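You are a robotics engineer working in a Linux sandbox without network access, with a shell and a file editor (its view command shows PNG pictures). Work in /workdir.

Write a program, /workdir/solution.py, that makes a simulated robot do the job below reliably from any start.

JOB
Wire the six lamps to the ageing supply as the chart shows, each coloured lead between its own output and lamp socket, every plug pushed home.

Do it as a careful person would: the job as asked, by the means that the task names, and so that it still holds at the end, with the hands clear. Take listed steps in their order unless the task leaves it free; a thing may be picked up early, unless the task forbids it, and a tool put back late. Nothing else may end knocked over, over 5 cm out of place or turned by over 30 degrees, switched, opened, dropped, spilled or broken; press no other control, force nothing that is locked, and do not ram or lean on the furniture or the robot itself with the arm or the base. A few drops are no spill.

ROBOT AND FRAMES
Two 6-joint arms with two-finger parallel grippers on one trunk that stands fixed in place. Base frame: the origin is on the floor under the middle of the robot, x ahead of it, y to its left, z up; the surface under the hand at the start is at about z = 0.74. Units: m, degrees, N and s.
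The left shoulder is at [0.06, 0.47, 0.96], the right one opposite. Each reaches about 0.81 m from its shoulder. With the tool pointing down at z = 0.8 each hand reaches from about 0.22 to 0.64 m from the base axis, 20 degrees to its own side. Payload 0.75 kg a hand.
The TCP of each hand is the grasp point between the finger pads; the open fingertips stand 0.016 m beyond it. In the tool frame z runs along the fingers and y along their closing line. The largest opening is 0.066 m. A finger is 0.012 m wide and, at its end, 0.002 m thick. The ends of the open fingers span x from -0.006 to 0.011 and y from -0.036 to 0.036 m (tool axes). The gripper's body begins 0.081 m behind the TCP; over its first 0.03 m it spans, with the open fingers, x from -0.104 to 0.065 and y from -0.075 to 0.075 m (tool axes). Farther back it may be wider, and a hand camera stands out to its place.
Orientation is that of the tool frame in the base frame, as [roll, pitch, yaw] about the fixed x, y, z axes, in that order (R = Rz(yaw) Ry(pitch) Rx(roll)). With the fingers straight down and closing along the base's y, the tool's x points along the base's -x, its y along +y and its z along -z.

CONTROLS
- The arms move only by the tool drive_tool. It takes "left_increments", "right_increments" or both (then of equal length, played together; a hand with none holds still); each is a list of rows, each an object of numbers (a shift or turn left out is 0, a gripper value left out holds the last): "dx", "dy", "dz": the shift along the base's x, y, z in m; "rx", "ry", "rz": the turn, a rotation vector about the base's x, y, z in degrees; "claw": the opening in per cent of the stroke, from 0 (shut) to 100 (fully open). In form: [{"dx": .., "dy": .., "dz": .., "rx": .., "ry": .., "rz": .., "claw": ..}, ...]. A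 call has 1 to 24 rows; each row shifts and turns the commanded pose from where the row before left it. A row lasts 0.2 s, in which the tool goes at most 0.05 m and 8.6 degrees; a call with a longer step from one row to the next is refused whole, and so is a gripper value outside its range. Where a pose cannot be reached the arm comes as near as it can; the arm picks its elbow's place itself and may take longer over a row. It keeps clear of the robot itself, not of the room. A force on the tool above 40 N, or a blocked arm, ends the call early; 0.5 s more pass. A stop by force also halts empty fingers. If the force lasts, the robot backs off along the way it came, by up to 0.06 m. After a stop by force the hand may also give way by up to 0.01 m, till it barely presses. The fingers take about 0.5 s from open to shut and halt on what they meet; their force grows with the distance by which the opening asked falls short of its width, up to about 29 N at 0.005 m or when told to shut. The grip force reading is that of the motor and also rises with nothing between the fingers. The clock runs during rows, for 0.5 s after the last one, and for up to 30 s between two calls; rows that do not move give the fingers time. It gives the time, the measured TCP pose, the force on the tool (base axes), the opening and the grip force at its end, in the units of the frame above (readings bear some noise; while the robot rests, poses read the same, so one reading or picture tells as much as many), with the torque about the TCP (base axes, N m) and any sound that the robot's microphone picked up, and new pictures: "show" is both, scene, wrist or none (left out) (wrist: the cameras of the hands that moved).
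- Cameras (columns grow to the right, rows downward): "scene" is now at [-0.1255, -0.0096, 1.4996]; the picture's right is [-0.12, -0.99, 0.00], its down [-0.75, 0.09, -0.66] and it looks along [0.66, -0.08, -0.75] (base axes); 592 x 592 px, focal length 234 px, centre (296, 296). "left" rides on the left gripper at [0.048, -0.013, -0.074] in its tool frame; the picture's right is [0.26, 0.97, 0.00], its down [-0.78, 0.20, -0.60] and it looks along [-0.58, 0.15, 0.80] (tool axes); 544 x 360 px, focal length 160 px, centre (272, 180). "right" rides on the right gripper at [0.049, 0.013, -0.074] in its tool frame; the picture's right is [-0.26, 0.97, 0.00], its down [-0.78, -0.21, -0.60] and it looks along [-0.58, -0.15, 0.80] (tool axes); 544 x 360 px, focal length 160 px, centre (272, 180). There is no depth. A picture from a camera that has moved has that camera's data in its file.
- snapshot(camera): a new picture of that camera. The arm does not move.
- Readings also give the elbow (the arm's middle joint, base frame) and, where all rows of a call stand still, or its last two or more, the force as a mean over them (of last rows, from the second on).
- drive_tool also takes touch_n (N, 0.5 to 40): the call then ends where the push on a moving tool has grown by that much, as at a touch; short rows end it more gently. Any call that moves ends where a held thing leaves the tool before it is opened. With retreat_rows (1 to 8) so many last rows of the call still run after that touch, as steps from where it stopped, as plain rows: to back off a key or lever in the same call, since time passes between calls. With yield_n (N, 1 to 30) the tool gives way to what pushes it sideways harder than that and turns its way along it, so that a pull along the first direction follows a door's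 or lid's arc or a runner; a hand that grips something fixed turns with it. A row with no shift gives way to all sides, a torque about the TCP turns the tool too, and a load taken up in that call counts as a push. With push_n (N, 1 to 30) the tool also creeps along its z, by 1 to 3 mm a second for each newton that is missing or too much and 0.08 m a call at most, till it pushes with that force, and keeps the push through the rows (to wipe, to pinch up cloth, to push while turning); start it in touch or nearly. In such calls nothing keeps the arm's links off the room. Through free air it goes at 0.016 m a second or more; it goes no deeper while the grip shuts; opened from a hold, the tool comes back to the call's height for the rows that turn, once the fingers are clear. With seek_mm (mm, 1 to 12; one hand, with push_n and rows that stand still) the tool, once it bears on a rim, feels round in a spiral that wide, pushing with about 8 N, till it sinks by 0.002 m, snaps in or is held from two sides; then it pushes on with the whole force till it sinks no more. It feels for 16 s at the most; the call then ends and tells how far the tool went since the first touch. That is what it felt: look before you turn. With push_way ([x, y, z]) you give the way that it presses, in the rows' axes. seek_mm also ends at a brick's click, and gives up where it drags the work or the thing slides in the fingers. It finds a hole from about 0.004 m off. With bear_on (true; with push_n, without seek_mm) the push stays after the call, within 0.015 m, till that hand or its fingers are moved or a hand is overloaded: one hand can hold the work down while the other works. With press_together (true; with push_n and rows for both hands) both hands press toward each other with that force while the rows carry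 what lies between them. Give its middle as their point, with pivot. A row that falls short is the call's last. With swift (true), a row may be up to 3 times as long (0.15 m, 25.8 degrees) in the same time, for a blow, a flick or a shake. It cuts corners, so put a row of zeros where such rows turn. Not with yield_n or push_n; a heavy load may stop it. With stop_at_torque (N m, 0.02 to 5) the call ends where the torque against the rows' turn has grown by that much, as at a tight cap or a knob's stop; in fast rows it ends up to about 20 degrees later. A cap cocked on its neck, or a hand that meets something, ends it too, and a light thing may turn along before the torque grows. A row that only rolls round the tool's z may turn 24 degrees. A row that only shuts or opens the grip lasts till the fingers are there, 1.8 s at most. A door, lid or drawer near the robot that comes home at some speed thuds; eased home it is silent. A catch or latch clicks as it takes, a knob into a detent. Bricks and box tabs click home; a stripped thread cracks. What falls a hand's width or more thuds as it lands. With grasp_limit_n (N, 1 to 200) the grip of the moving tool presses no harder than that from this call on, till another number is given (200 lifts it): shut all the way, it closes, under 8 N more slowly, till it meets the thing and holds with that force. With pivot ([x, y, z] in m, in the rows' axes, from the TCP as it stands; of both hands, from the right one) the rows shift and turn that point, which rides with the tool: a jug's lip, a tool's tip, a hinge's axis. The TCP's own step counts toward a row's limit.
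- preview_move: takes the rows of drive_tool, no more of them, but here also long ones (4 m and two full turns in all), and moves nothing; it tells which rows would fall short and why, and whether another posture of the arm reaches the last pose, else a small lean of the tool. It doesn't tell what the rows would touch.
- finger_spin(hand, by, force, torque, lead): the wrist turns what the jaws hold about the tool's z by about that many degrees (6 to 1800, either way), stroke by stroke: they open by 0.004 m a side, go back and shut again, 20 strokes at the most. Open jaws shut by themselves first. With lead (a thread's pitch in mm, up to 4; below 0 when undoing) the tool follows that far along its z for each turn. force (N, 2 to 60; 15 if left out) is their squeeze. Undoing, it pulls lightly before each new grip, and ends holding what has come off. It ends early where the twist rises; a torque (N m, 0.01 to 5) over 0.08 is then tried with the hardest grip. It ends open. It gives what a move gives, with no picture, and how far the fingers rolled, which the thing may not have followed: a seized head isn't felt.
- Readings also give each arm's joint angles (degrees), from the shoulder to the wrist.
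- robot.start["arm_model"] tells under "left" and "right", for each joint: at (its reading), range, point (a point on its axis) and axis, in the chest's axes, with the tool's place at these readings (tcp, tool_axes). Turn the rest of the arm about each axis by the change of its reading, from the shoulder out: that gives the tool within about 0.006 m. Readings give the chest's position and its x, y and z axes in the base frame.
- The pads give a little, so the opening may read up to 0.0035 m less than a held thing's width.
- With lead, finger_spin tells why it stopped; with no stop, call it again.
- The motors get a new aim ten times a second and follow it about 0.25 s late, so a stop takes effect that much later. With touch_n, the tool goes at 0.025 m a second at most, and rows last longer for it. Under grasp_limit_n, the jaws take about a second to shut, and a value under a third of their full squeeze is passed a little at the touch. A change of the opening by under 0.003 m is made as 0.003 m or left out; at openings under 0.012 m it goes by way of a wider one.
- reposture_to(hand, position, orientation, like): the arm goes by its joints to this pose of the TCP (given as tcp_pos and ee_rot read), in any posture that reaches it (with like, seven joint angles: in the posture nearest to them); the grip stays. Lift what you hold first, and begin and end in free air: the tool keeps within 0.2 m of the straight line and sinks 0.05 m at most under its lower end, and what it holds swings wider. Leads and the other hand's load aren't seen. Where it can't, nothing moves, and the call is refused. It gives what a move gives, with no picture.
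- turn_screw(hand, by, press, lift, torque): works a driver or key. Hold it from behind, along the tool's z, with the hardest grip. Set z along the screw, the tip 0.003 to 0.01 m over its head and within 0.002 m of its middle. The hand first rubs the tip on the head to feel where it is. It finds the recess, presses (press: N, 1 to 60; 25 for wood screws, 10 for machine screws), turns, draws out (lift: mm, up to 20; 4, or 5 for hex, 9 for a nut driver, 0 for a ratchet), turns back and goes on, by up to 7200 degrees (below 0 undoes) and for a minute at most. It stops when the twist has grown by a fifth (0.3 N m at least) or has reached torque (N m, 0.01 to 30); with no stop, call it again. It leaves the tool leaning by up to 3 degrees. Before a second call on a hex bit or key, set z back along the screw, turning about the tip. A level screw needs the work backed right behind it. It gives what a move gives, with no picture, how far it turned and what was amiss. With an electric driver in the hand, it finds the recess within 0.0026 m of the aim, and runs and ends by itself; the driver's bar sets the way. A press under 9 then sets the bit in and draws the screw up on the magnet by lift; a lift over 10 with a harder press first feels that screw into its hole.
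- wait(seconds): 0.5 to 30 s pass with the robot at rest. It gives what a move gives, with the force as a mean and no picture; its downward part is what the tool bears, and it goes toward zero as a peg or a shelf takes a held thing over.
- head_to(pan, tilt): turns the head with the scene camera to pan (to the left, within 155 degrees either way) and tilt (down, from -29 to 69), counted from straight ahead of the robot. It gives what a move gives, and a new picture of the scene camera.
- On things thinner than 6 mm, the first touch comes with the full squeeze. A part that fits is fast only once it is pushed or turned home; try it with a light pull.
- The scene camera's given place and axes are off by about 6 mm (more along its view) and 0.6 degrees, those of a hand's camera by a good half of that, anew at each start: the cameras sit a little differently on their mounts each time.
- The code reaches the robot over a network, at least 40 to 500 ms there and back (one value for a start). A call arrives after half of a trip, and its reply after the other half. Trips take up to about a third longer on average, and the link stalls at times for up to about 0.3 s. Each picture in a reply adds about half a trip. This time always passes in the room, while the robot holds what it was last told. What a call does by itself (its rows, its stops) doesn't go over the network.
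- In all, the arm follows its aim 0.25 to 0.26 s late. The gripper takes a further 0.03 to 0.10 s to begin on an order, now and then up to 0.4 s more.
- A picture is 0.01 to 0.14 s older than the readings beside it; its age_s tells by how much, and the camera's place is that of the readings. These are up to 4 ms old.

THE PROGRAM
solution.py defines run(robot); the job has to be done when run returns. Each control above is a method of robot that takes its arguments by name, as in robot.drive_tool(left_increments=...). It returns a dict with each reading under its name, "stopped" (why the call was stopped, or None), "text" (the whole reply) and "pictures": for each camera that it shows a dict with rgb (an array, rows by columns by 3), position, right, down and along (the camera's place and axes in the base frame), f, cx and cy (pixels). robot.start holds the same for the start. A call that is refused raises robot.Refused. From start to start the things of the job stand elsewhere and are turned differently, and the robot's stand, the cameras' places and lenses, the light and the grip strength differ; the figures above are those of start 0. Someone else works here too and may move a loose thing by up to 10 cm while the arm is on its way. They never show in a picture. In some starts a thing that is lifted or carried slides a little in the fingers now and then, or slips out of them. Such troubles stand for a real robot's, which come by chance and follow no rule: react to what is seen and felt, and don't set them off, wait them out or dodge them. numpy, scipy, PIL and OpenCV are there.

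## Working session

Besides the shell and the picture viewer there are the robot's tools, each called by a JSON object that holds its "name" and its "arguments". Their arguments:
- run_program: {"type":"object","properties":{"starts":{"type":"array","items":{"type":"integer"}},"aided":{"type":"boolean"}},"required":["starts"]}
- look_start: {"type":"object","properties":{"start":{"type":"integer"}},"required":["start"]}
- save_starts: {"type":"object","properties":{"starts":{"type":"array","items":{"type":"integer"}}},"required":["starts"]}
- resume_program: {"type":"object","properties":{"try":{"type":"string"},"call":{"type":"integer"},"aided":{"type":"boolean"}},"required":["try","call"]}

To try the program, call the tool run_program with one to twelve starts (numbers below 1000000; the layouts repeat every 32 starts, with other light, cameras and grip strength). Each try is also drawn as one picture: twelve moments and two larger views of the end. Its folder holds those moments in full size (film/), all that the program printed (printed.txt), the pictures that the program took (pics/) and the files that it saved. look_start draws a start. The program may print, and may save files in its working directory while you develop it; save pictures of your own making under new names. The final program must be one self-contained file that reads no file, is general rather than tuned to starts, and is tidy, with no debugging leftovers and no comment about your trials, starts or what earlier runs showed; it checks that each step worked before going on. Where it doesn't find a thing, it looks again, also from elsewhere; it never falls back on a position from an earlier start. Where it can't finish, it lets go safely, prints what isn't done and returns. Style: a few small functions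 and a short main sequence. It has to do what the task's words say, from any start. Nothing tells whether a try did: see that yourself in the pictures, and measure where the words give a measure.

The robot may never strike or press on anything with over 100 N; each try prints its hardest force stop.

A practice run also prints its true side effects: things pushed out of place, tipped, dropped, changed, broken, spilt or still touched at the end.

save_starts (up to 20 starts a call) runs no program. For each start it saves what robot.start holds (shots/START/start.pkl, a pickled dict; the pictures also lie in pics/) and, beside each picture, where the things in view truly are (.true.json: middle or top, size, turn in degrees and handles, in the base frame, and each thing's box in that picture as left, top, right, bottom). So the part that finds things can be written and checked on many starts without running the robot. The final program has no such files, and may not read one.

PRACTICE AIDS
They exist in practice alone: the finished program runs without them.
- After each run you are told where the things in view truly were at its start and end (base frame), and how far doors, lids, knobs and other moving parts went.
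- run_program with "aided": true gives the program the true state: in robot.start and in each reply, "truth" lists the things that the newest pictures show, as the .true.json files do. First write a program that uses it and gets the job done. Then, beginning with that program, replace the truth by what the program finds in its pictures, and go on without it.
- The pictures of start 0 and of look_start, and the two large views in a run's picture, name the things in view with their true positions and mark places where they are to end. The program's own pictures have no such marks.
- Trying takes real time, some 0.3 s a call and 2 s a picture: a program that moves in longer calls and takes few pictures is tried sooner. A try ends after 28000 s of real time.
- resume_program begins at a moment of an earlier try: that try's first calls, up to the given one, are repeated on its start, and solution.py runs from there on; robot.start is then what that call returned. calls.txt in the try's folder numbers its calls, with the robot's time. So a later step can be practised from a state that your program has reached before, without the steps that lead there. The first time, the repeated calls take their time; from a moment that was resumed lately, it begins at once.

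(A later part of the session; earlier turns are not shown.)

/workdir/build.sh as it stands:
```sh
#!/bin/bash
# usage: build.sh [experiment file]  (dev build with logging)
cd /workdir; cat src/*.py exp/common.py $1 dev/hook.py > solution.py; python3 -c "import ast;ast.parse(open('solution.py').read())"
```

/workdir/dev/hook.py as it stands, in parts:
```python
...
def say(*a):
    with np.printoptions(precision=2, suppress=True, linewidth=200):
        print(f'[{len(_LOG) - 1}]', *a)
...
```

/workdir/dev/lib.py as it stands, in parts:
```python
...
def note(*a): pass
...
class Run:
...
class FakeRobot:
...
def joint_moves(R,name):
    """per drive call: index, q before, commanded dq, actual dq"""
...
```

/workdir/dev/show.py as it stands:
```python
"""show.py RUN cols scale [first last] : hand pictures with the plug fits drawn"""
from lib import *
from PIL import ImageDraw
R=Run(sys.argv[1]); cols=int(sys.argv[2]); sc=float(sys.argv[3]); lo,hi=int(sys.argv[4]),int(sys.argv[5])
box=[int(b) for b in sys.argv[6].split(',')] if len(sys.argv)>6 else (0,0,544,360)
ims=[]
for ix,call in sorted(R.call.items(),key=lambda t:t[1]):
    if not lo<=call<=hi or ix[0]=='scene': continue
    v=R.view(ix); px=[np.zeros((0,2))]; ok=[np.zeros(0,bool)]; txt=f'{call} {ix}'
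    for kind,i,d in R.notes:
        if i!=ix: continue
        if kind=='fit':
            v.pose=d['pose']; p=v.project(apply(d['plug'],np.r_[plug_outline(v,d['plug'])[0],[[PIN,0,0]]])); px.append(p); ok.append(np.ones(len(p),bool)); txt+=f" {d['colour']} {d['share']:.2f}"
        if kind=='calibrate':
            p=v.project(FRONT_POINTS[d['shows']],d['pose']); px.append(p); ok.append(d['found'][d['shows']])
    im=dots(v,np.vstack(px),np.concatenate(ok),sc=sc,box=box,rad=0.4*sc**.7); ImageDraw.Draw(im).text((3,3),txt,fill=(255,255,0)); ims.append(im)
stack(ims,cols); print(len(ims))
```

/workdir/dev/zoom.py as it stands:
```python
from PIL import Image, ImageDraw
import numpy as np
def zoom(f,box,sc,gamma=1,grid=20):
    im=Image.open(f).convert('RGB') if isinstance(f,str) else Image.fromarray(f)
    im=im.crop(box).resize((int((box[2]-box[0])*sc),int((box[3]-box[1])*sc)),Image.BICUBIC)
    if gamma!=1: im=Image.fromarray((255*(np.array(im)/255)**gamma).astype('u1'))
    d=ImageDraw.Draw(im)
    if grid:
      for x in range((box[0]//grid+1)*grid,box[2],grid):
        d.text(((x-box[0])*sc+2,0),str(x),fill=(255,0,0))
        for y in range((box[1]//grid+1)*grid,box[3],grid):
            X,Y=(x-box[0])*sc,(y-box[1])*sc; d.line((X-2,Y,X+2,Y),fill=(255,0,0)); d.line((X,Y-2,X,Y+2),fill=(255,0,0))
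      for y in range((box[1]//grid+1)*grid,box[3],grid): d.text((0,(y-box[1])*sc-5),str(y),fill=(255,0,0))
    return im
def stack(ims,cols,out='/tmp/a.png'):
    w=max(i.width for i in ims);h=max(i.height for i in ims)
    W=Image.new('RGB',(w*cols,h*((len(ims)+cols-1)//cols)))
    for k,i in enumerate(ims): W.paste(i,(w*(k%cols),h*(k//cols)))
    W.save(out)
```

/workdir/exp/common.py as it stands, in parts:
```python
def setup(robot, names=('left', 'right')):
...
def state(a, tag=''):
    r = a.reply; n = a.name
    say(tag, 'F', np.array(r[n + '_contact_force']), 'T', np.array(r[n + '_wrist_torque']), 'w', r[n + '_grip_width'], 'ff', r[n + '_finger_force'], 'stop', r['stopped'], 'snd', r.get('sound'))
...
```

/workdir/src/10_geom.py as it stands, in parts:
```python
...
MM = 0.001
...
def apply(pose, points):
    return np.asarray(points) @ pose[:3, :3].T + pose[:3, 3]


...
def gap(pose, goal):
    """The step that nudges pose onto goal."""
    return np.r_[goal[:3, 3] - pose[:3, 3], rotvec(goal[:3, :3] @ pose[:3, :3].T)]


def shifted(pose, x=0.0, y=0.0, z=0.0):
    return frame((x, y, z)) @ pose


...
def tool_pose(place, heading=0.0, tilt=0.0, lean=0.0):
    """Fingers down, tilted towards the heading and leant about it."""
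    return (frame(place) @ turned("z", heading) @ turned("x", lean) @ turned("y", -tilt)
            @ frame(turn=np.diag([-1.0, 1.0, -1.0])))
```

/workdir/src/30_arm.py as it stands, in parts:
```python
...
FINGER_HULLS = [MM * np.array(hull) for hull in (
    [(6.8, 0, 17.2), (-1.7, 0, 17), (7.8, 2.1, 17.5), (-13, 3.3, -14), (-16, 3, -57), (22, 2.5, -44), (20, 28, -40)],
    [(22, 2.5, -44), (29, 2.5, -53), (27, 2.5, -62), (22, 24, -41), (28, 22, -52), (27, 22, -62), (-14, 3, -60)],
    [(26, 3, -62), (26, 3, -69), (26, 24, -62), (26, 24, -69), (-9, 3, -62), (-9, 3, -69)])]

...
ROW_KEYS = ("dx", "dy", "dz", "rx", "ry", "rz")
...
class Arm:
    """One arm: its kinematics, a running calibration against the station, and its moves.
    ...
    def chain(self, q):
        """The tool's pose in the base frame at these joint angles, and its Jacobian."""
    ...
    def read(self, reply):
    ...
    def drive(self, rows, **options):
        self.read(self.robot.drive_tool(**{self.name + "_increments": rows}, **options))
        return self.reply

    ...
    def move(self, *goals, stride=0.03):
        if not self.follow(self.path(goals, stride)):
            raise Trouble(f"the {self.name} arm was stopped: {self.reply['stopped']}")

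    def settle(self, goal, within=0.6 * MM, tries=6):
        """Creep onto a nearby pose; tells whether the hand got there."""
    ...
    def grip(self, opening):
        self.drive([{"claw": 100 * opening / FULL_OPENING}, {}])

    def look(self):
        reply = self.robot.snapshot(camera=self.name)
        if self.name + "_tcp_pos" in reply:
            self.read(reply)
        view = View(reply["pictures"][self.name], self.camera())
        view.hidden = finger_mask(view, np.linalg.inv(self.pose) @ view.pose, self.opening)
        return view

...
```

View /tmp/a.png

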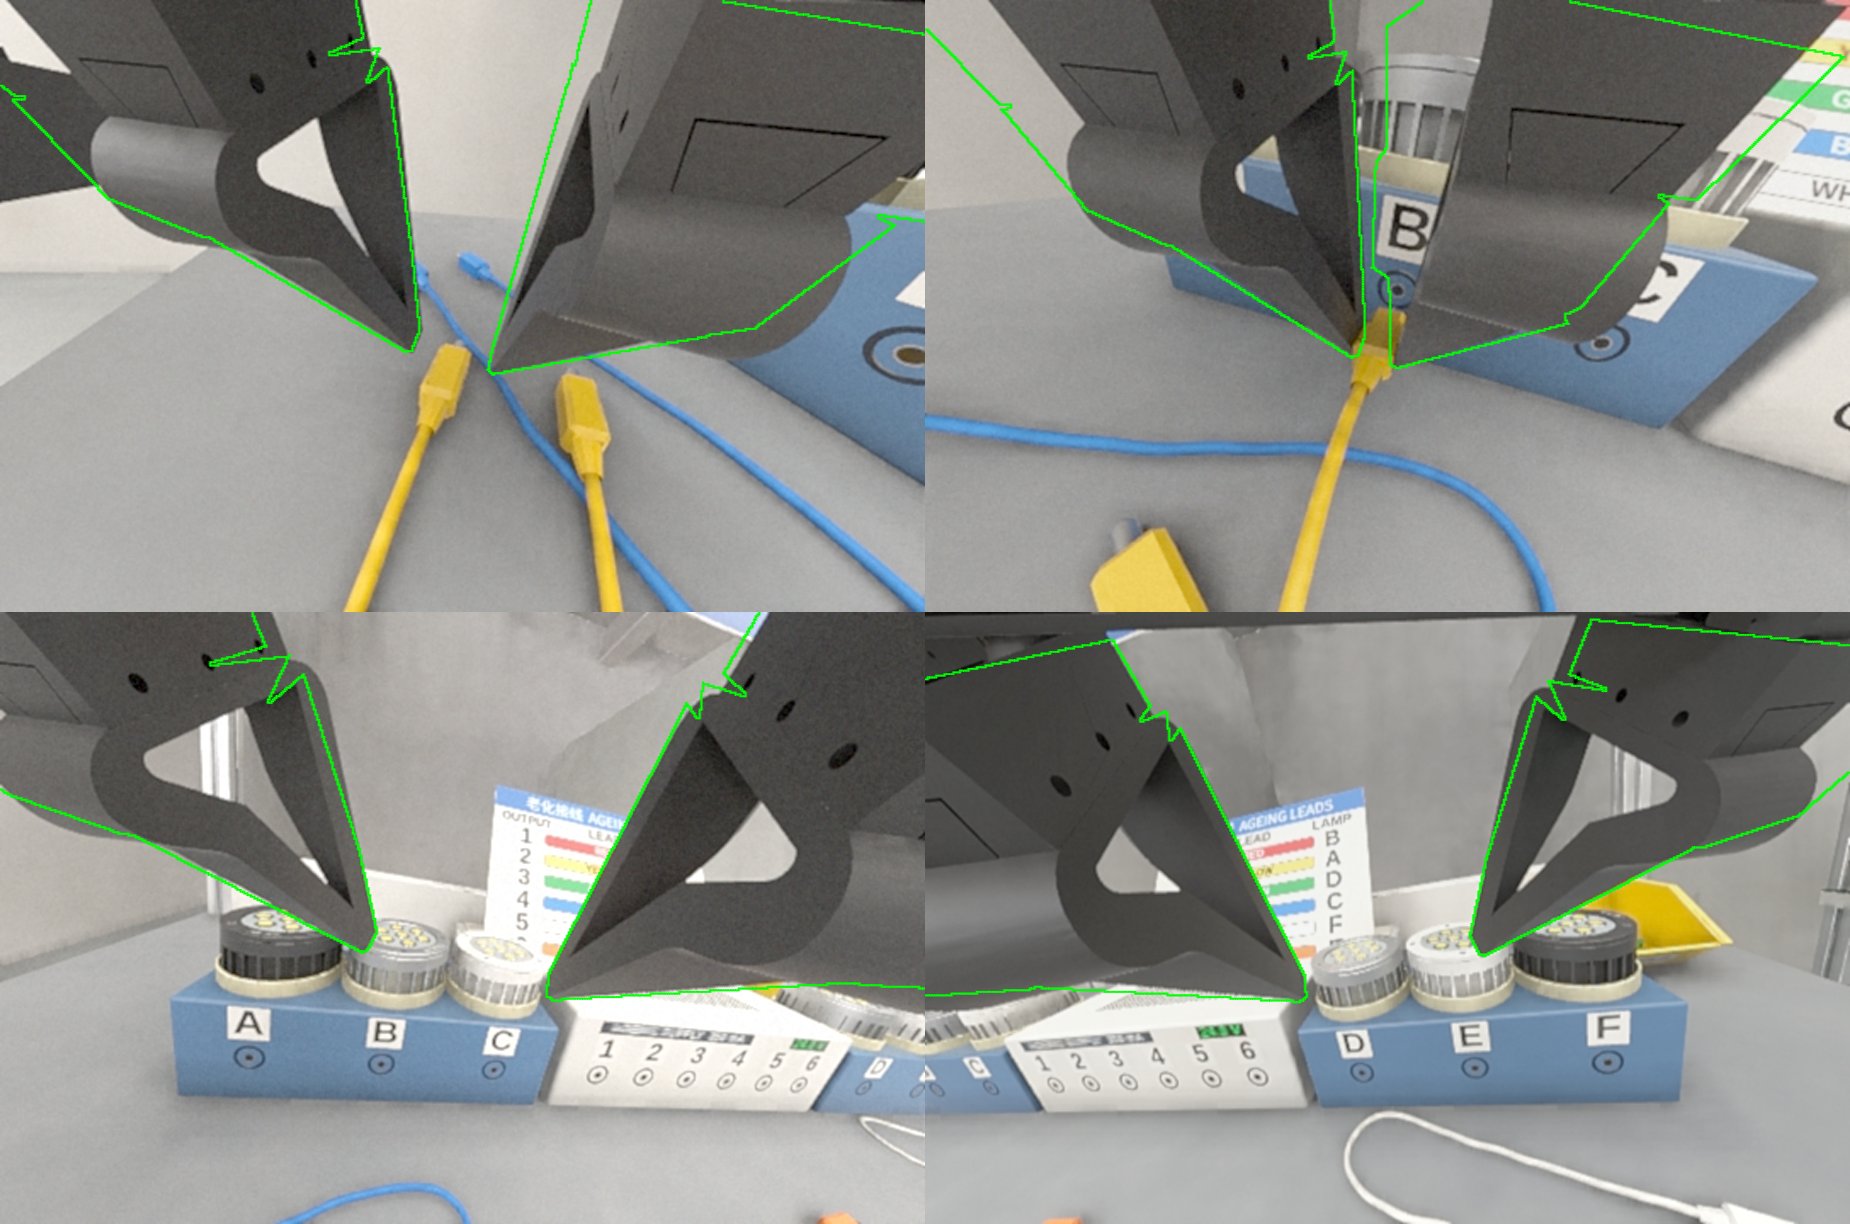

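{"name": "run_program", "arguments": {"starts": [0], "aided": true}}

```text
start 0: the program ran to its end; ended at 230 s after 192 calls; force stops 6, the hardest at 40 N; side effects: wj yellow lead a is still touched; picture: runs/009_start0/film.png
truly, at the start (base frame, m): red lead middle [0.268, -0.199, 0.743]; red plug middle [0.288, -0.057, 0.746], turned -13.0 degrees; red plug middle [0.33, -0.083, 0.746], turned -44.0 degrees; yellow lead middle [0.34, 0.19, 0.743]; yellow plug middle [0.385, 0.321, 0.746], turned -155.0 degrees; yellow plug middle [0.429, 0.297, 0.746], turned 76.0 degrees; green lead middle [0.342, -0.32, 0.743]; green plug middle [0.292, -0.447, 0.746], turned -101.0 degrees; green plug middle [0.34, -0.46, 0.746], turned 36.0 degrees; blue lead middle [0.438, 0.298, 0.743]; blue plug middle [0.381, 0.424, 0.746], turned -21.0 degrees; blue plug middle [0.429, 0.437, 0.746], turned -138.0 degrees; white lead middle [0.483, -0.359, 0.743]; white plug middle [0.417, -0.481, 0.746], turned -128.0 degrees; white plug middle [0.464, -0.496, 0.746], turned -86.0 degrees; orange lead middle [0.41, 0.059, 0.743]
truly, at the end (base frame, m): red lead middle [0.268, -0.199, 0.743]; red plug middle [0.288, -0.057, 0.746], turned -13.0 degrees; red plug middle [0.33, -0.083, 0.746], turned -44.0 degrees; yellow lead middle [0.41, 0.217, 0.746]; yellow plug middle [0.508, 0.265, 0.773], turned 2.0 degrees; yellow plug middle [0.45, 0.338, 0.746], turned -71.0 degrees; green lead middle [0.342, -0.32, 0.743]; green plug middle [0.292, -0.447, 0.746], turned -101.0 degrees; green plug middle [0.34, -0.46, 0.746], turned 36.0 degrees; blue lead middle [0.438, 0.311, 0.743]; blue plug middle [0.38, 0.428, 0.746], turned -68.0 degrees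; blue plug middle [0.426, 0.456, 0.746], turned -103.0 degrees; white lead middle [0.483, -0.359, 0.743]; white plug middle [0.417, -0.481, 0.746], turned -128.0 degrees; white plug middle [0.464, -0.496, 0.746], turned -86.0 degrees; orange lead middle [0.41, 0.059, 0.743]
.44   0.28   0.36] F [ 8.9 -4.7 -5.4] T [0.19 0.1  0.24] w 0.0119 ff 28.9 stop None snd None
[177] [-14.99  -1.06  -8.76   0.53   0.24   0.27] F [ 8.4 -5.8 -6.5] T [0.21 0.08 0.22] w 0.0119 ff 28.6 stop None snd None
[177] ===== 0 -3
[179] cal left 28 90 75 True [-0.53  0.03 -0.41] [ 0.05  0.03 -0.01]
[179] held [-1.61 -1.14 -1.72 -4.4   7.13 -1.18] 0.5
[181] settle [ 0.4   0.32  0.53 -0.02  0.11  0.01]
[182] [-9.31 -0.26 -2.91  0.03 -0.12 -0.05] F [-7.1  4.7  3.3] T [-0.17 -0.09 -0.19] w 0.0119 ff 28.8 stop None snd None
[183] [-6.89  0.45 -2.36  0.37  0.19  0.17] F [-6.6  5.5  2.8] T [-0.16 -0.08 -0.2 ] w 0.0119 ff 29.0 stop None snd None
[184] [-3.58 -1.71 -2.8   0.03 -0.12 -0.56] F [-7.2  3.5  4.4] T [0.18 0.09 0.21] w 0.0119 ff 29.3 stop None snd None
[185] [ 6.45 -5.9  -7.3   0.36  0.78 -1.04] F [-17.1   6.1   9.5] T [-0.32  0.15 -0.1 ] w 0.0119 ff 29.2 stop None snd None
[185] {'stops so far': '5, the hardest at 40 N', 'left_mean force': [-16.97, 6.67, 7.95], 'right_mean force': [-0.05, 0.12, 0.03]}
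[186] [  6.15  -8.71 -10.49   0.87   1.62  -1.16] F [ 0.8 -0.9  1.7] T [-0.03  0.04  0.06] w 0.0119 ff 29.0 stop stopped in row 4 (left hand): the force on the tool passed its limit at 40 N (the readings are from after the stop); the commanded pose is now the measured one snd None
[186] {'stops so far': '6, the hardest at 40 N', 'left_mean force': [-27.52, 9.49, 12.72], 'stopped in row 4 (left hand)': 'the force on the tool passed its limit at 40 N (the readings are from after the stop); the commanded pose is now the measured one', 'right_mean force': [0.15, -0.25, 0.41]}
[186]  [[0.53, 0.261, 0.774], [0.45, 0.338, 0.746]]
[187] cal left 29 106 81 True [ 0.26 -0.3   0.41] [-0.05 -0.01  0.03]
[187] held [-1.75 -1.01 -1.54 -4.55  7.07 -1.23] 0.5277777777777778
[187] [ 6.48 -8.96 -9.81  0.64  1.52 -1.21] [[0.53, 0.261, 0.774], [0.45, 0.338, 0.746]]
[188] [  5.45  -7.73 -10.94   0.69   1.4   -1.06] F [ 7.4 -5.  -2.6] T [0.17 0.1  0.23] w 0.0119 ff 29.0 stop None snd None
[189] [  0.25  -6.11 -11.3    0.71   1.38  -0.94] F [ 9.7 -4.3 -2.8] T [0.16 0.1  0.18] w 0.0119 ff 29.7 stop None snd None
[190] [ -3.67  -5.67 -11.51   0.75   1.28  -0.87] F [ 8.7 -5.5 -2.1] T [0.2  0.08 0.22] w 0.0119 ff 29.3 stop None snd None
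[191] [ -8.93  -5.47 -11.44   0.78   1.26  -0.86] F [ 9.6 -5.6 -3. ] T [0.21 0.07 0.16] w 0.0119 ff 29.3 stop None snd None
[192] [-15.04  -5.61 -11.29   0.79   1.37  -0.96] F [ 8.7 -3.6 -3.3] T [0.14 0.07 0.15] w 0.0119 ff 29.1 stop None snd None
```

```bash
cd /workdir && sed -n '17,130p' runs/009_start0/printed.txt | grep -v "settle\|cal left" | sed 's/ w 0.01.. ff//; s/snd None//; s/stop None//' | cut -c1-170
```

```text
[25] down F [ 0.6 -0.4 -5.2] T [0.22 0.12 0.14] w 0.0281 ff 0.2  
[26] plug [-151.97  380.69    4.4     4.87    1.2    61.08] 0.9058823529411765
[27] shut F [ 0.1 -1.  -0.9] T [0.3  0.06 0.02] 29.0  
[29] lifted F [ 0.4  1.  -6.8] T [-0.18 -0.11 -0.12] 29.1  
[30] held [ 0.28 -0.69 -1.31  0.35  0.8  -0.55] 0.868421052631579
[32] held [ 0.8  -0.83 -0.75  1.34 -3.59 -0.4 ] 0.8636363636363636
[32] ===== 0 0
[34] held [ 0.24 -0.82 -0.25  1.94 -4.18 -0.62] 0.9111111111111111
[42] [-10.13  -0.46   0.17  -0.05  -0.06   0.02] F [-7.8  3.4  1.7] T [-0.08 -0.22 -0.1 ] 29.4  
[43] [-9.46 -1.19 -0.24 -0.03  0.11  0.12] F [-11.8   5.8   4.5] T [-0.09 -0.31 -0.07] 29.0  
[44] [-8.63 -1.15 -0.56  0.04  0.43  0.16] F [-17.    6.2   8.2] T [-0.04 -0.33  0.  ] 29.0  
[45] [-6.1  -1.31 -3.72  0.37  0.98 -0.  ] F [-22.6   8.5   9.2] T [-0.06 -0.28  0.03] 28.7  
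[45] {'left_mean force': [-20.02, 7.52, 9.39], 'right_mean force': [1.53, -0.08, -0.08]}
[46] [ -0.32  -1.82 -16.35   1.12   3.01  -0.07] F [-29.8  11.    3.9] T [-0.11 -0.21 -0.01] 28.9  
[46] {'left_mean force': [-28.17, 9.91, 6.89], 'right_mean force': [1.19, -0.11, -0.29]}
[46]  [[0.526, 0.269, 0.77], [0.436, 0.3, 0.746]]
[47] held [ 1.65 -0.94  1.42  1.94 -4.25 -0.07] 0.2608695652173913
[47] [  1.15  -1.36 -14.69   1.18   2.92   0.48] [[0.526, 0.269, 0.77], [0.436, 0.3, 0.746]]
[48] [  1.64  -1.35 -15.11   1.11   2.77   0.51] F [-8.2  0.8  0.8] T [0.04 0.31 0.26] 29.1  
[49] [  2.14  -1.15 -15.34   0.93   2.06   0.33] F [ 1.7 -4.3 -3. ] T [0.01 0.25 0.15] 29.6  
[50] [  1.26  -0.97 -15.66   0.78   1.46  -0.03] F [10.7 -6.7 -9.9] T [0.08 0.34 0.07] 29.0  
[51] [  0.24   0.32 -10.07   0.62   0.81   0.15] F [10.9 -6.5 -5.1] T [0.12 0.27 0.14] 29.1  
[52] [-3.65  2.88 -9.5   0.54  0.66  0.48] F [11.  -5.4 -5.9] T [0.09 0.24 0.11] 29.5  
[53] [-8.16  3.24 -8.99  0.58  0.71  0.49] F [11.  -4.6 -5.1] T [0.1  0.27 0.1 ] 28.6  
[54] [-13.02   3.48  -9.26   0.61   0.73   0.5 ] F [10.5 -4.3 -5.8] T [0.1  0.24 0.12] 28.5  
[54] ===== 2 0
[56] held [ 0.01 -0.82  1.96  1.73 -3.22  0.05] 0.2619047619047619
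[59] [-7.97  1.93 -0.41 -0.53 -0.07  0.39] F [-7.4  3.2  4. ] T [ 0.23  0.19 -0.01] 29.4  
[60] [-4.77  2.05  0.26  0.26 -0.17 -0.19] F [-7.9  5.   2.4] T [-0.27 -0.16 -0.01] 28.6  
[61] [-3.04  1.58  0.03  0.25  0.24  0.19] F [-9.3  3.9  2.4] T [-0.12 -0.23 -0.1 ] 29.3  
[62] [ 0.74 -1.39 -7.3   0.77  1.85  0.15] F [-21.2   8.    4.3] T [-0.11 -0.31 -0.05] 29.6  
[62] {'left_mean force': [-19.5, 6.82, 4.61], 'right_mean force': [0.77, -0.12, -0.28]}
[63] [  7.32  -2.52 -13.07   1.45   3.53   0.02] F [-0.9  0.   1.2] T [-0.08 -0.16 -0.09] 28.8 stop stopped in row 7 (left hand): the force on the tool passed its limit a
[63] {'stops so far': '1, the hardest at 40 N', 'left_mean force': [-27.37, 9.47, 5.87], 'stopped in row 7 (left hand)': 'the force on the tool passed its limit at 40 N (
[63]  [[0.53, 0.268, 0.772], [0.446, 0.307, 0.746]]
[64] held [-0.8  -0.41  3.19  1.17 -2.64 -0.61] 0.34210526315789475
[64] [  6.57  -1.39 -11.66   0.9    4.06  -0.53] [[0.53, 0.268, 0.772], [0.446, 0.307, 0.746]]
[65] [  4.76  -0.57 -13.06   0.82   4.03  -0.33] F [10.7 -4.8 -0.9] T [0.08 0.32 0.08] 28.7  
[66] [ -0.01   0.97 -12.92   0.84   4.06  -0.14] F [10.5 -5.2 -1.7] T [0.1  0.34 0.13] 28.8  
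[67] [ -5.6    1.07 -12.99   0.83   4.07  -0.16] F [10.7 -4.  -1.7] T [0.1  0.29 0.12] 28.7  
[68] [ -9.86   1.47 -13.19   0.82   4.03  -0.14] F [10.3 -4.8 -2.2] T [0.12 0.28 0.13] 28.5  
[69] [-13.9    1.76 -13.26   0.82   3.94  -0.19] F [10.8 -4.7 -1.8] T [0.09 0.27 0.11] 29.4  
[69] ===== 0 2
[71] held [-1.41 -0.39  2.5   0.56  0.14 -0.05] 0.3684210526315789
[78] [-9.61  0.07  1.64  0.12 -0.12  0.18] F [-7.5  4.2  2.2] T [-0.25 -0.17 -0.03] 28.8  
[79] [-6.27 -1.07  3.27  0.14  0.16 -0.59] F [-7.7  3.8  1.8] T [-0.13 -0.19 -0.13] 28.7  
[80] [-2.62 -0.25  1.01 -0.21 -0.07  0.22] F [-7.7  3.2  3.6] T [0.26 0.18 0.05] 29.1  
[81] [ 6.66 -4.43 -3.72  0.24  1.02  0.06] F [-20.5   7.5  10.2] T [-0.18  0.   -0.04] 28.9  
[81] {'stops so far': '1, the hardest at 40 N', 'left_mean force': [-18.05, 6.51, 7.09], 'right_mean force': [0.49, 0.19, -0.08]}
[82] [ 6.31 -7.   -6.97  0.65  2.27  0.04] F [ 0.   0.  -1.1] T [-0.04 -0.03  0.  ] 29.2 stop stopped in row 6 (left hand): the force on the tool passed its limit at 40 N
[82] {'stops so far': '2, the hardest at 40 N', 'left_mean force': [-30.65, 9.71, 11.97], 'stopped in row 6 (left hand)': 'the force on the tool passed its limit at 40 N 
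[82]  [[0.53, 0.263, 0.776], [0.448, 0.311, 0.747]]
[83] held [-3.24 -0.47 -0.8  -0.79  7.83  0.42] 0.4473684210526316
[83] [ 4.84 -7.17 -9.84 -0.78  9.94  0.57] [[0.53, 0.263, 0.776], [0.448, 0.311, 0.747]]
[84] [  2.5   -5.37 -12.62  -0.68  10.15   0.86] F [ 7.9 -3.8 -1.7] T [0.12 0.25 0.14] 29.0  
[85] [ -2.15  -4.54 -13.62  -0.56  10.18   0.9 ] F [11.2 -5.2 -3.2] T [0.11 0.26 0.14] 29.0  
[86] [ -7.67  -4.6  -13.53  -0.52  10.24   0.92] F [10.7 -4.6 -3.6] T [0.15 0.21 0.16] 28.9  
[87] [-12.74  -3.84 -13.56  -0.6   10.08   0.88] F [10.1 -4.9 -3.6] T [0.12 0.19 0.13] 29.5  
[87] ===== -2 0
[89] held [-3.07 -0.92 -0.84 -1.68  7.18  0.65] 0.4358974358974359
[95] [-12.87  -1.71  -2.27   0.17   0.21  -0.22] F [-7.   4.   2.3] T [-0.15 -0.08 -0.2 ] 28.7  
[96] [-9.86 -1.9  -1.42 -0.12  0.37  0.16] F [-7.1  4.6  3.6] T [-0.26 -0.06 -0.13] 29.3  
[97] [-7.07 -1.02 -0.08  0.45 -0.1  -0.33] F [-6.4  3.2  3.6] T [0.12 0.12 0.23] 29.1  
[98] [ 5.2  -4.08 -3.44  0.35  0.74  0.04] F [-18.2   5.3  10.8] T [-0.2   0.1   0.17] 29.0  
[98] {'stops so far': '2, the hardest at 40 N', 'left_mean force': [-16.66, 6.32, 7.94], 'right_mean force': [0.41, 0.11, 0.18]}
[99] [ 5.37 -6.62 -7.83  0.71  1.64  0.05] F [-30.5   9.4  14.1] T [-0.06  0.13  0.18] 29.4  
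[99] {'stops so far': '2, the hardest at 40 N', 'left_mean force': [-29.87, 9.7, 14.31], 'right_mean force': [0.14, 0.02, -0.19]}
[99]  [[0.53, 0.264, 0.777], [0.451, 0.316, 0.747]]
[100] held [-3.54 -0.93 -0.89 -2.32  8.94 -0.12] 0.4166666666666667
[100] [ 4.92 -6.46 -7.28  0.07  3.39 -0.59] [[0.53, 0.264, 0.777], [0.451, 0.316, 0.747]]
[101] [ 4.86 -6.51 -7.31  0.11  3.25 -0.48] F [-16.2   1.4  10.7] T [0.14 0.37 0.47] 28.9  
[102] [ 4.63 -6.93 -7.87  0.12  2.77 -1.05] F [-2.9 -3.9  2. ] T [0.24 0.26 0.39] 29.4  
[103] [ 4.17 -6.39 -8.49  0.17  2.31 -1.44] F [ 7.  -6.6 -4.2] T [0.14 0.13 0.22] 28.3  
[104] [ 1.72 -1.27 -7.48  0.12  2.11 -0.87] F [ 9.5 -5.8 -4.8] T [0.2  0.12 0.21] 29.3  
[105] [-3.04  1.41 -7.74  0.1   2.05 -0.6 ] F [ 8.8 -5.9 -5.5] T [0.14 0.13 0.21] 29.0  
[106] [-7.65  0.77 -7.12  0.12  2.08 -0.65] F [ 8.4 -5.  -6.3] T [0.15 0.08 0.24] 28.9  
[107] [-12.59   1.78  -6.78   0.18   2.07  -0.65] F [ 8.9 -4.2 -6.7] T [0.16 0.04 0.25] 29.0  
[107] ===== 0 -2
[109] held [-3.03 -1.33 -1.   -2.76  8.1  -0.61] 0.5277777777777778
[112] [-11.03   0.73  -2.26  -0.31   0.06   0.12] F [-7.7  3.3  4.7] T [-0.16  0.06  0.01] 28.3  
[113] [-6.88  0.09 -2.37 -0.06 -0.12  0.4 ] F [-7.7  3.1  3.8] T [-0.2  -0.03 -0.21] 29.5  
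[114] [-3.91 -1.16 -2.43  0.04  0.3  -0.25] F [-5.4  2.9  4.5] T [0.2  0.07 0.17] 29.0  
[115] [ 5.47 -4.67 -6.7   0.1   1.09 -0.41] F [-17.1   5.3  10.9] T [-0.24  0.21 -0.04] 28.2  
[115] {'stops so far': '2, the hardest at 40 N', 'left_mean force': [-17.0, 6.53, 9.28], 'right_mean force': [0.29, 0.08, -0.12]}
```

```bash
cd /workdir/dev && python3 show.py 9 5 2.6 28 140 202,100,342,260
```

```text
15
```

View /tmp/a.png

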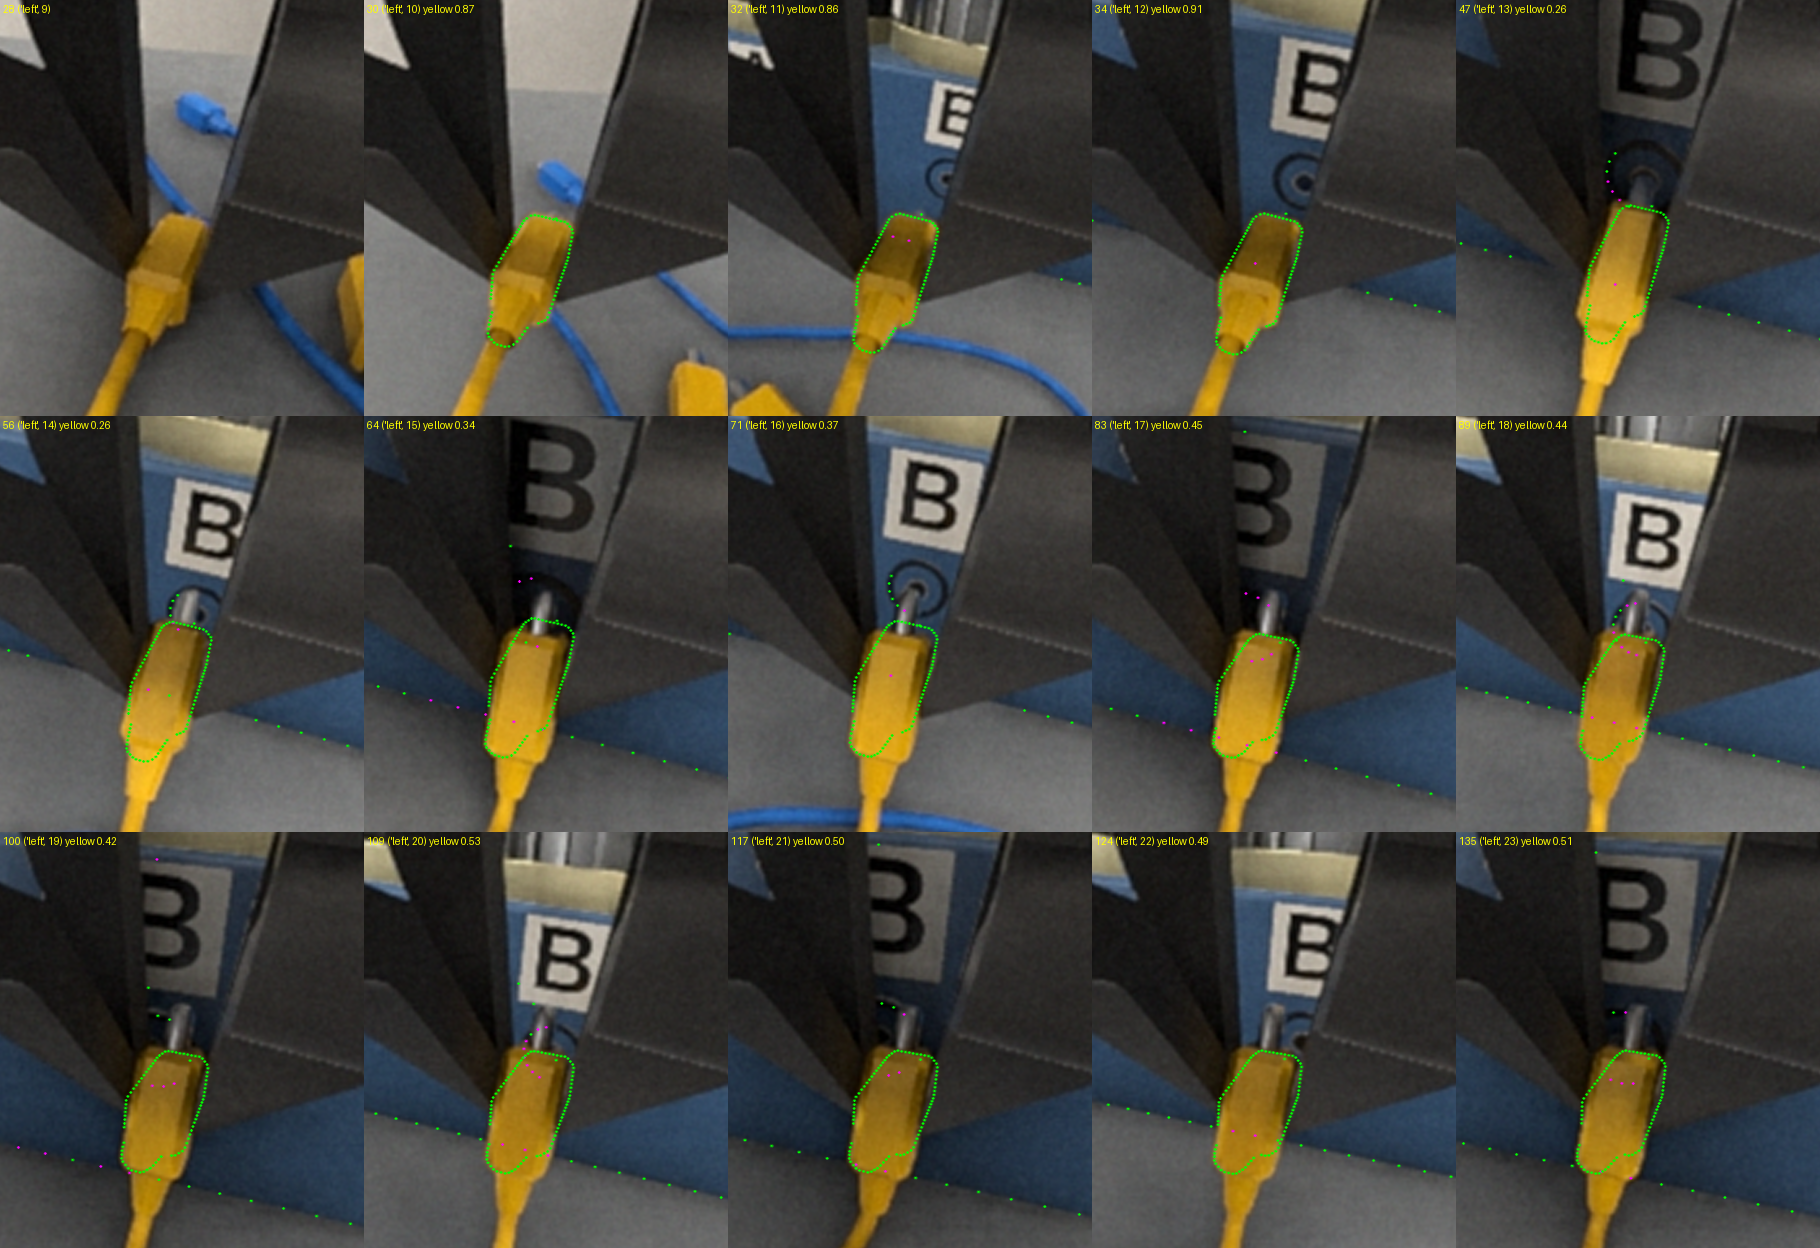

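```bash
cd /workdir/dev && cat > t7.py <<'EOF'
from lib import *
import matplotlib; matplotlib.use('Agg')
EOF
python3 -c "import matplotlib" 2>&1; cat > t7.py <<'EOF'
from lib import *
X=[];Y=[];M=[]
for run,name in ((7,'left'),(7,'right'),(8,'left'),(9,'left')):
    R=Run(run); a=Arm(FakeRobot(R),name,R.log[0][2])
    tau={}
    for i,(n,kw,r) in enumerate(R.log):
        if name+'_tcp_pos' in r:
            a.read(r); tau[i]=-a.chain(a.q)[1].T@np.r_[r[name+'_contact_force'],r[name+'_wrist_torque']]
    for i,q,c,d,n in joint_moves(R,name):
        kw=R.log[i][1]
        prev=max(k for k in tau if k<i)
        if n==1 and 'push_n' not in kw and np.abs(c).max()<5 and not R.log[i][2]['stopped']:
            X.append(np.radians(c-d)); Y.append(tau[i]-tau[prev])
        if n>=2 and 'push_n' not in kw and run==7: M.append(np.where(np.abs(d)>3,tau[i]*np.sign(d),np.nan))
X=np.array(X);Y=np.array(Y)
for j in range(6):
    k=(Y[:,j]@Y[:,j])/(X[:,j]@Y[:,j]); k2=(X[:,j]@Y[:,j])/(X[:,j]@X[:,j])
    print(j,'K',round(k2,1),round(k,1),'res deg',np.degrees(np.std(X[:,j]-Y[:,j]/k)).round(3),'range',np.degrees(np.std(X[:,j])).round(2),'friction',np.nanpercentile(np.array(M)[:,j],[10,50,90]))
R=Run(9); a=Arm(FakeRobot(R),'left',R.log[0][2]); q0=None
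for i in list(range(34,56))+list(range(72,82)):
    r=R.log[i][2]
    if 'left_tcp_pos' in r:
        a.read(r); t=-a.chain(a.q)[1].T@np.r_[r['left_contact_force'],r['left_wrist_torque']]
        print(i,t,np.degrees(a.q-q0) if q0 is not None else ''); q0=a.q
print(a.chain(a.q)[1][:3]); print(np.degrees(np.linalg.inv(a.chain(a.q)[1])[:,:3]*0.001))
EOF
python3 t7.py
```

```text
Traceback (most recent call last):
  File "<string>", line 1, in <module>
    import matplotlib
ModuleNotFoundError: No module named 'matplotlib'
0 K 29.5 837.1 res deg 0.208 range 0.21 friction [-0.15  0.22  0.91]
1 K 73.9 194.0 res deg 0.488 range 0.62 friction [-0.18  0.63  1.76]
2 K 253.1 341.4 res deg 0.218 range 0.42 friction [-2.41  1.85  2.8 ]
3 K 3.7 139.7 res deg 0.513 range 0.52 friction [-0.17  0.11  0.51]
4 K -20.3 -1549.9 res deg 0.342 range 0.34 friction [-1.27  0.1   1.13]
5 K -0.9 -118.8 res deg 0.557 range 0.56 friction [-0.07 -0.01  0.04]
35 [-0.36 -0.51 -3.1  -0.13 -1.36  0.08] 
36 [ 0.3   0.11 -2.53 -0.19 -1.25 -0.1 ] [-0.29  0.61 -0.99  0.02  0.39 -0.37]
37 [-0.13 -1.09  2.65  0.03  1.48 -0.04] [-0.15 -0.18  0.68 -0.22 -0.66  0.1 ]
38 [ 0.23 -3.45 -1.88 -0.03 -0.31  0.04] [ 0.01 -0.22 -0.13  0.09  0.63 -0.05]
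39 [-0.11 -0.08 -0.45 -0.16 -0.38 -0.09] [ 0.08 -0.06 -0.01 -0.11 -0.73 -0.08]
40 [ 0.09 -0.18 -2.39 -0.2  -1.09 -0.08] [-0.19  0.02 -0.02  0.53  0.51 -0.51]
41 [ 0.25 -0.16 -2.5  -0.04 -1.22  0.04] [ 0.    0.01 -0.07 -0.09  0.15  0.13]
42 [-0.12 -0.33 -2.61 -0.06 -1.2   0.07] [-0.    0.43 -0.68  0.08  0.03 -0.15]
43 [ 0.2   0.36 -3.54 -0.05 -1.83  0.05] [ 0.04  0.23 -0.41  0.21  0.34 -0.09]
44 [-0.59  1.39 -4.36 -0.24 -2.44  0.  ] [-0.09  0.23 -0.49  0.48  0.52 -0.51]
45 [-0.61  0.79 -6.47 -0.41 -3.56 -0.04] [-0.14  0.91 -1.18  0.53  0.82 -0.89]
46 [ -0.91  -3.52 -11.03  -0.71  -5.41  -0.02] [-0.39  3.03 -3.49  1.76  2.4  -2.23]
48 [-1.02 -1.3  -3.1  -0.63 -1.63 -0.24] [-0.02  0.06  0.03 -0.11 -0.25  0.14]
49 [-1.5  -1.12  0.26 -0.47  0.35 -0.15] [-0.01 -0.16  0.64 -0.68 -1.17  0.5 ]
50 [-0.89 -3.03  1.81 -0.2   1.48 -0.05] [ 0.02 -0.29  0.89 -0.58 -1.22  0.29]
51 [-0.69 -0.61  3.22 -0.09  1.77 -0.1 ] [ 0.01 -1.1   0.99 -0.64 -0.47  0.76]
52 [-0.2  -1.02  2.92 -0.    1.65 -0.08] [-0.01 -0.72  1.35 -0.59 -0.7   0.92]
53 [ 0.17 -0.7   3.    0.08  1.57 -0.07] [ 0.23 -0.61  1.06 -0.37 -0.32  0.6 ]
54 [ 0.25 -1.09  2.64  0.07  1.44 -0.09] [ 0.28 -0.54  1.14 -0.53 -0.47  0.8 ]
55 [-0.29 -0.92  2.86  0.03  1.5  -0.08] [ 1.44 -4.5   4.78 -1.7  -2.2   2.9 ]
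72 [ 0.36 -0.06 -1.8  -0.18 -1.13 -0.09] [-0.2   2.13 -1.83 -8.89 -1.53  7.11]
73 [ 0.59  0.19 -2.26 -0.04 -1.31  0.03] [ 0.24  0.93 -0.26 -1.17 -0.31  1.51]
74 [-0.17 -2.24 -0.6   0.    0.03  0.08] [ 0.13 -0.   -0.47  1.49  1.03 -1.59]
75 [-0.8  -0.9   2.42 -0.05  1.28 -0.09] [-0.01 -0.01  0.41 -0.99 -1.3   1.21]
76 [-0.37 -2.88 -1.97 -0.13 -0.27  0.08] [ 0.01 -0.06 -0.09  0.6   0.77 -0.91]
77 [ 0.18 -0.03 -2.58 -0.29 -1.46 -0.1 ] [-0.14  0.01 -0.16 -0.09 -0.18  0.48]
78 [ 0.37 -0.09 -2.49 -0.22 -1.07 -0.08] [-0.02  0.49 -0.74 -0.23  0.36 -0.02]
79 [ 0.06 -0.3  -2.61 -0.1  -1.11  0.07] [-0.29  0.21 -0.98  1.97  0.54 -2.91]
80 [-0.02  0.12 -2.49 -0.09 -1.48  0.06] [-0.25  0.66 -0.58 -0.38 -0.28  1.02]
81 [-0.71  1.55 -5.33 -0.54 -2.9  -0.04] [-0.16  2.24 -3.72  2.83  2.26 -3.3 ]
[[-0.2  -0.15 -0.35 -0.06 -0.13  0.  ]
 [-0.47  0.08  0.18 -0.06  0.14  0.  ]
 [-0.   -0.51 -0.29 -0.02 -0.06  0.  ]]
[[-0.06 -0.12  0.  ]
 [ 0.12 -0.06 -0.13]
 [-0.24  0.12 -0.01]
 [ 0.14  0.04  0.11]
 [ 0.1  -0.09  0.12]
 [-0.2  -0.13 -0.12]]
```

```bash
cd /workdir && python3 - <<'EOF'
s=open('src/30_arm.py').read()
s=s.replace("""    [(6.8, 0, 17.2), (-1.7, 0, 17), (7.8, 2.1, 17.5), (-13, 3.3, -14), (-16, 3, -57), (22, 2.5, -44), (20, 28, -40)],
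    [(22, 2.5, -44), (29, 2.5, -53), (27, 2.5, -62), (22, 24, -41), (28, 22, -52), (27, 22, -62), (-14, 3, -60)],
    [(26, 3, -62), (26, 3, -69), (26, 24, -62), (26, 24, -69), (-9, 3, -62), (-9, 3, -69)])]""","""    [(6.8, 0, 17.2), (-1.7, 0, 17), (7.8, 2.1, 17.5), (-13, 3.3, -14), (-16, 3, -57), (22, 2.5, -44), (20, 28, -40)],
    [(22, 2.5, -44), (29, 2.5, -53), (27, 2.5, -62), (22, 24, -41), (28, 22, -52), (27, 22, -62), (-14, 3, -60)],
    [(26, 3, -62), (26, 3, -69), (26, 24, -62), (26, 24, -69), (-9, 3, -62), (-9, 3, -69)])]""")
open('src/30_arm.py','w').write(s)
EOF
cat > exp/e4.py <<'EOF'

def run(robot):
    arms, scene, station, r = setup(robot)
    K = np.array([130, 140, 330, 25, 60, 10.])
    for n, y, hd, tilt, lean in (('left', 0.27, 0, 45, 0), ('left', 0.10, 0, 40, -20), ('right', -0.27, 0, 20, 0), ('right', -0.10, 0, 40, 20)):
        a = arms[n]
        a.grip(0)
        for way in ((1, 0, 0), (0, 0, -1)):
            if way[0]:
                if tilt < 30: continue
                R = tool_pose((0, 0, 0), hd, tilt, lean); g = shifted(R, -apply(R, (-1.7e-3, 0, 17e-3))[0], y, 0.035)
            else:
                R = tool_pose((0, 0, 0), hd, tilt, lean); g = shifted(R, -0.075, y, -apply(R, (6.8e-3, 0, 17e-3))[2])
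            w = np.array(way, float)
            a.move(shifted(g, *(-0.03 * w + [0, 0, 0.06])), shifted(g, *(-0.03 * w)))
            a.move(shifted(g, *(-0.008 * w))); a.settle(shifted(g, *(-0.004 * w)), 1.5 * MM)
            a.move(shifted(g, *(0.001 * w)), stride=0.003)
            a.drive([{}] * 4)
            say('==', n, way); state(a)
            a.look(); note('begin', (n, way, len(_LOG)))
            for sgn in (1,) * 6 + (-1,) * 6:
                J = a.chain(a.q)[1]
                st = J @ (J[:3].T @ w * 3.5 * sgn / K); st[3:] = np.degrees(st[3:])
                a.drive([dict(zip(ROW_KEYS, st.tolist()))] + [{}] * 3); state(a, gap(g, a.pose) * np.r_[1000, 1000, 1000, 57.3, 57.3, 57.3])
                if a.reply['stopped']: break
            note('end', (n, way, len(_LOG)))
            a.move(shifted(g, *(-0.03 * w)), shifted(g, *(-0.03 * w + [0, 0, 0.06])))
        a.move(a.home)
EOF
./build.sh exp/e4.py
```

```text
(no output)
```

{"name": "run_program", "arguments": {"starts": [0], "aided": true}}

```text
start 0: the program ran to its end; ended at 228 s after 141 calls; force stops 4, the hardest at 50 N; side effects: none; picture: runs/010_start0/film.png
truly, at the start (base frame, m): red lead middle [0.268, -0.199, 0.743]; red plug middle [0.288, -0.057, 0.746], turned -13.0 degrees; red plug middle [0.33, -0.083, 0.746], turned -44.0 degrees; yellow lead middle [0.34, 0.19, 0.743]; yellow plug middle [0.385, 0.321, 0.746], turned -155.0 degrees; yellow plug middle [0.429, 0.297, 0.746], turned 76.0 degrees; green lead middle [0.342, -0.32, 0.743]; green plug middle [0.292, -0.447, 0.746], turned -101.0 degrees; green plug middle [0.34, -0.46, 0.746], turned 36.0 degrees; blue lead middle [0.438, 0.298, 0.743]; blue plug middle [0.381, 0.424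, 0.746], turned -21.0 degrees; blue plug middle [0.429, 0.437, 0.746], turned -138.0 degrees; white lead middle [0.483, -0.359, 0.743]; white plug middle [0.417, -0.481, 0.746], turned -128.0 degrees; white plug middle [0.464, -0.496, 0.746], turned -86.0 degrees; orange lead middle [0.41, 0.059, 0.743]
truly, at the end (base frame, m): red lead middle [0.268, -0.199, 0.743]; red plug middle [0.288, -0.057, 0.746], turned -13.0 degrees; red plug middle [0.33, -0.083, 0.746], turned -44.0 degrees; yellow lead middle [0.34, 0.19, 0.743]; yellow plug middle [0.385, 0.321, 0.746], turned -155.0 degrees; yellow plug middle [0.429, 0.297, 0.746], turned 76.0 degrees; green lead middle [0.342, -0.32, 0.743]; green plug middle [0.292, -0.447, 0.746], turned -101.0 degrees; green plug middle [0.34, -0.46, 0.746], turned 36.0 degrees; blue lead middle [0.438, 0.296, 0.743]; blue plug middle [0.381, 0.424, 0.746], turned 50.0 degrees; blue plug middle [0.43, 0.433, 0.746], turned -97.0 degrees; white lead middle [0.485, -0.359, 0.744]; white plug middle [0.418, -0.479, 0.746], turned -64.0 degrees; white plug middle [0.464, -0.496, 0.746], turned -86.0 degrees; orange lead middle [0.41, 0.059, 0.743]
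.28]
[112] settle [ 0.12  0.8   1.14  0.15 -0.23  0.03]
[114] == right (1, 0, 0)
[114]  F [-10.3  -6.3   7.4] T [-0.2  -0.21 -0.15] w 0.0 ff 23.1 stop None snd None
[116] [-0.82  1.31 -0.93  0.16  0.1   0.4 ] F [-13.3  -5.8   7.8] T [-0.02  0.04  0.02] w 0.0 ff 23.0 stop None snd None
[117] [-0.48  1.58 -1.19  0.26  0.23 -0.03] F [-19.3  -8.6  11.3] T [0.18 0.44 0.08] w 0.0 ff 23.2 stop None snd None
[118] [-0.58  1.56 -1.27  0.02 -0.09  0.27] F [-18.2  -6.    8.7] T [0.16 0.44 0.09] w 0.0 ff 23.0 stop None snd None
[119] [-0.78  1.58 -1.12 -0.67 -0.14  0.27] F [-18.7  -5.8   4.4] T [-0.1   0.17  0.1 ] w 0.0 ff 23.2 stop None snd None
[120] [-0.61  1.66 -1.27 -0.25 -0.15 -0.25] F [-25.   -7.1   7.8] T [0.27 0.56 0.14] w 0.0 ff 22.4 stop None snd None
[121] [-0.56  1.69 -1.19 -0.45 -0.32 -0.16] F [-31.3 -11.7   9.4] T [0.05 0.46 0.33] w 0.0 ff 22.9 stop None snd None
[122] [-0.61  1.71 -1.26 -0.48 -0.44 -0.13] F [-24.4  -6.8   8.2] T [0.18 0.54 0.14] w 0.0 ff 22.7 stop None snd None
[123] [-0.52  1.8  -1.16 -0.47 -0.45 -0.13] F [-24.6  -8.6  10.3] T [-0.16  0.17 -0.24] w 0.0 ff 22.4 stop None snd None
[124] [-0.52  1.89 -1.17 -0.56 -0.49  0.1 ] F [-21.6  -7.6  10.4] T [-0.17  0.02 -0.26] w 0.0 ff 22.2 stop None snd None
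[125] [-0.63  1.98 -1.3  -0.35 -0.35  0.06] F [-19.   -8.3   9.9] T [-0.24 -0.11 -0.22] w 0.0 ff 22.5 stop None snd None
[126] [-1.1   2.57 -1.38  0.03 -0.02  0.05] F [-15.1  -6.9  10.3] T [-0.16 -0.12 -0.24] w 0.0 ff 22.8 stop None snd None
[127] [-1.    3.23 -1.67  0.    0.19  0.2 ] F [-8.9 -5.8  6.1] T [-0.17 -0.15 -0.15] w 0.0 ff 22.4 stop None snd None
[131] settle [-0.04 -0.15 -0.29  0.24  0.19 -0.17]
[133] == right (0, 0, -1)
[133]  F [-4.7 -2.8  4.8] T [ 0.05  0.14 -0.01] w 0.0 ff 22.8 stop None snd None
[135] [-0.08  0.15 -1.8  -0.23  0.15 -0.06] F [-5.  -6.1 10.9] T [0.   0.26 0.2 ] w 0.0 ff 23.3 stop None snd None
[136] [-0.02  0.47 -2.1  -0.01  0.17 -0.22] F [-9.7 -7.3 19.6] T [0.04 0.1  0.06] w 0.0 ff 22.1 stop None snd None
[137] [ 0.15  0.48 -2.27  0.08  0.17 -0.27] F [-10.4  -9.1  25.6] T [-0.04  0.04  0.09] w 0.0 ff 22.5 stop None snd None
[138] [ 0.27  0.51 -2.41  0.19  0.16 -0.25] F [-12.6 -11.   34.6] T [-0.01  0.16  0.09] w 0.0 ff 22.7 stop None snd None
[139] [ 0.23  0.68 -1.8   0.37  0.26 -0.29] F [-0.6 -1.2  1.7] T [0.03 0.28 0.19] w 0.0 ff 22.6 stop stopped in row 2 (right hand): the force on the tool passed its limit at 50 N (the readings are from after the stop); the commanded pose is now the measured one snd None
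```

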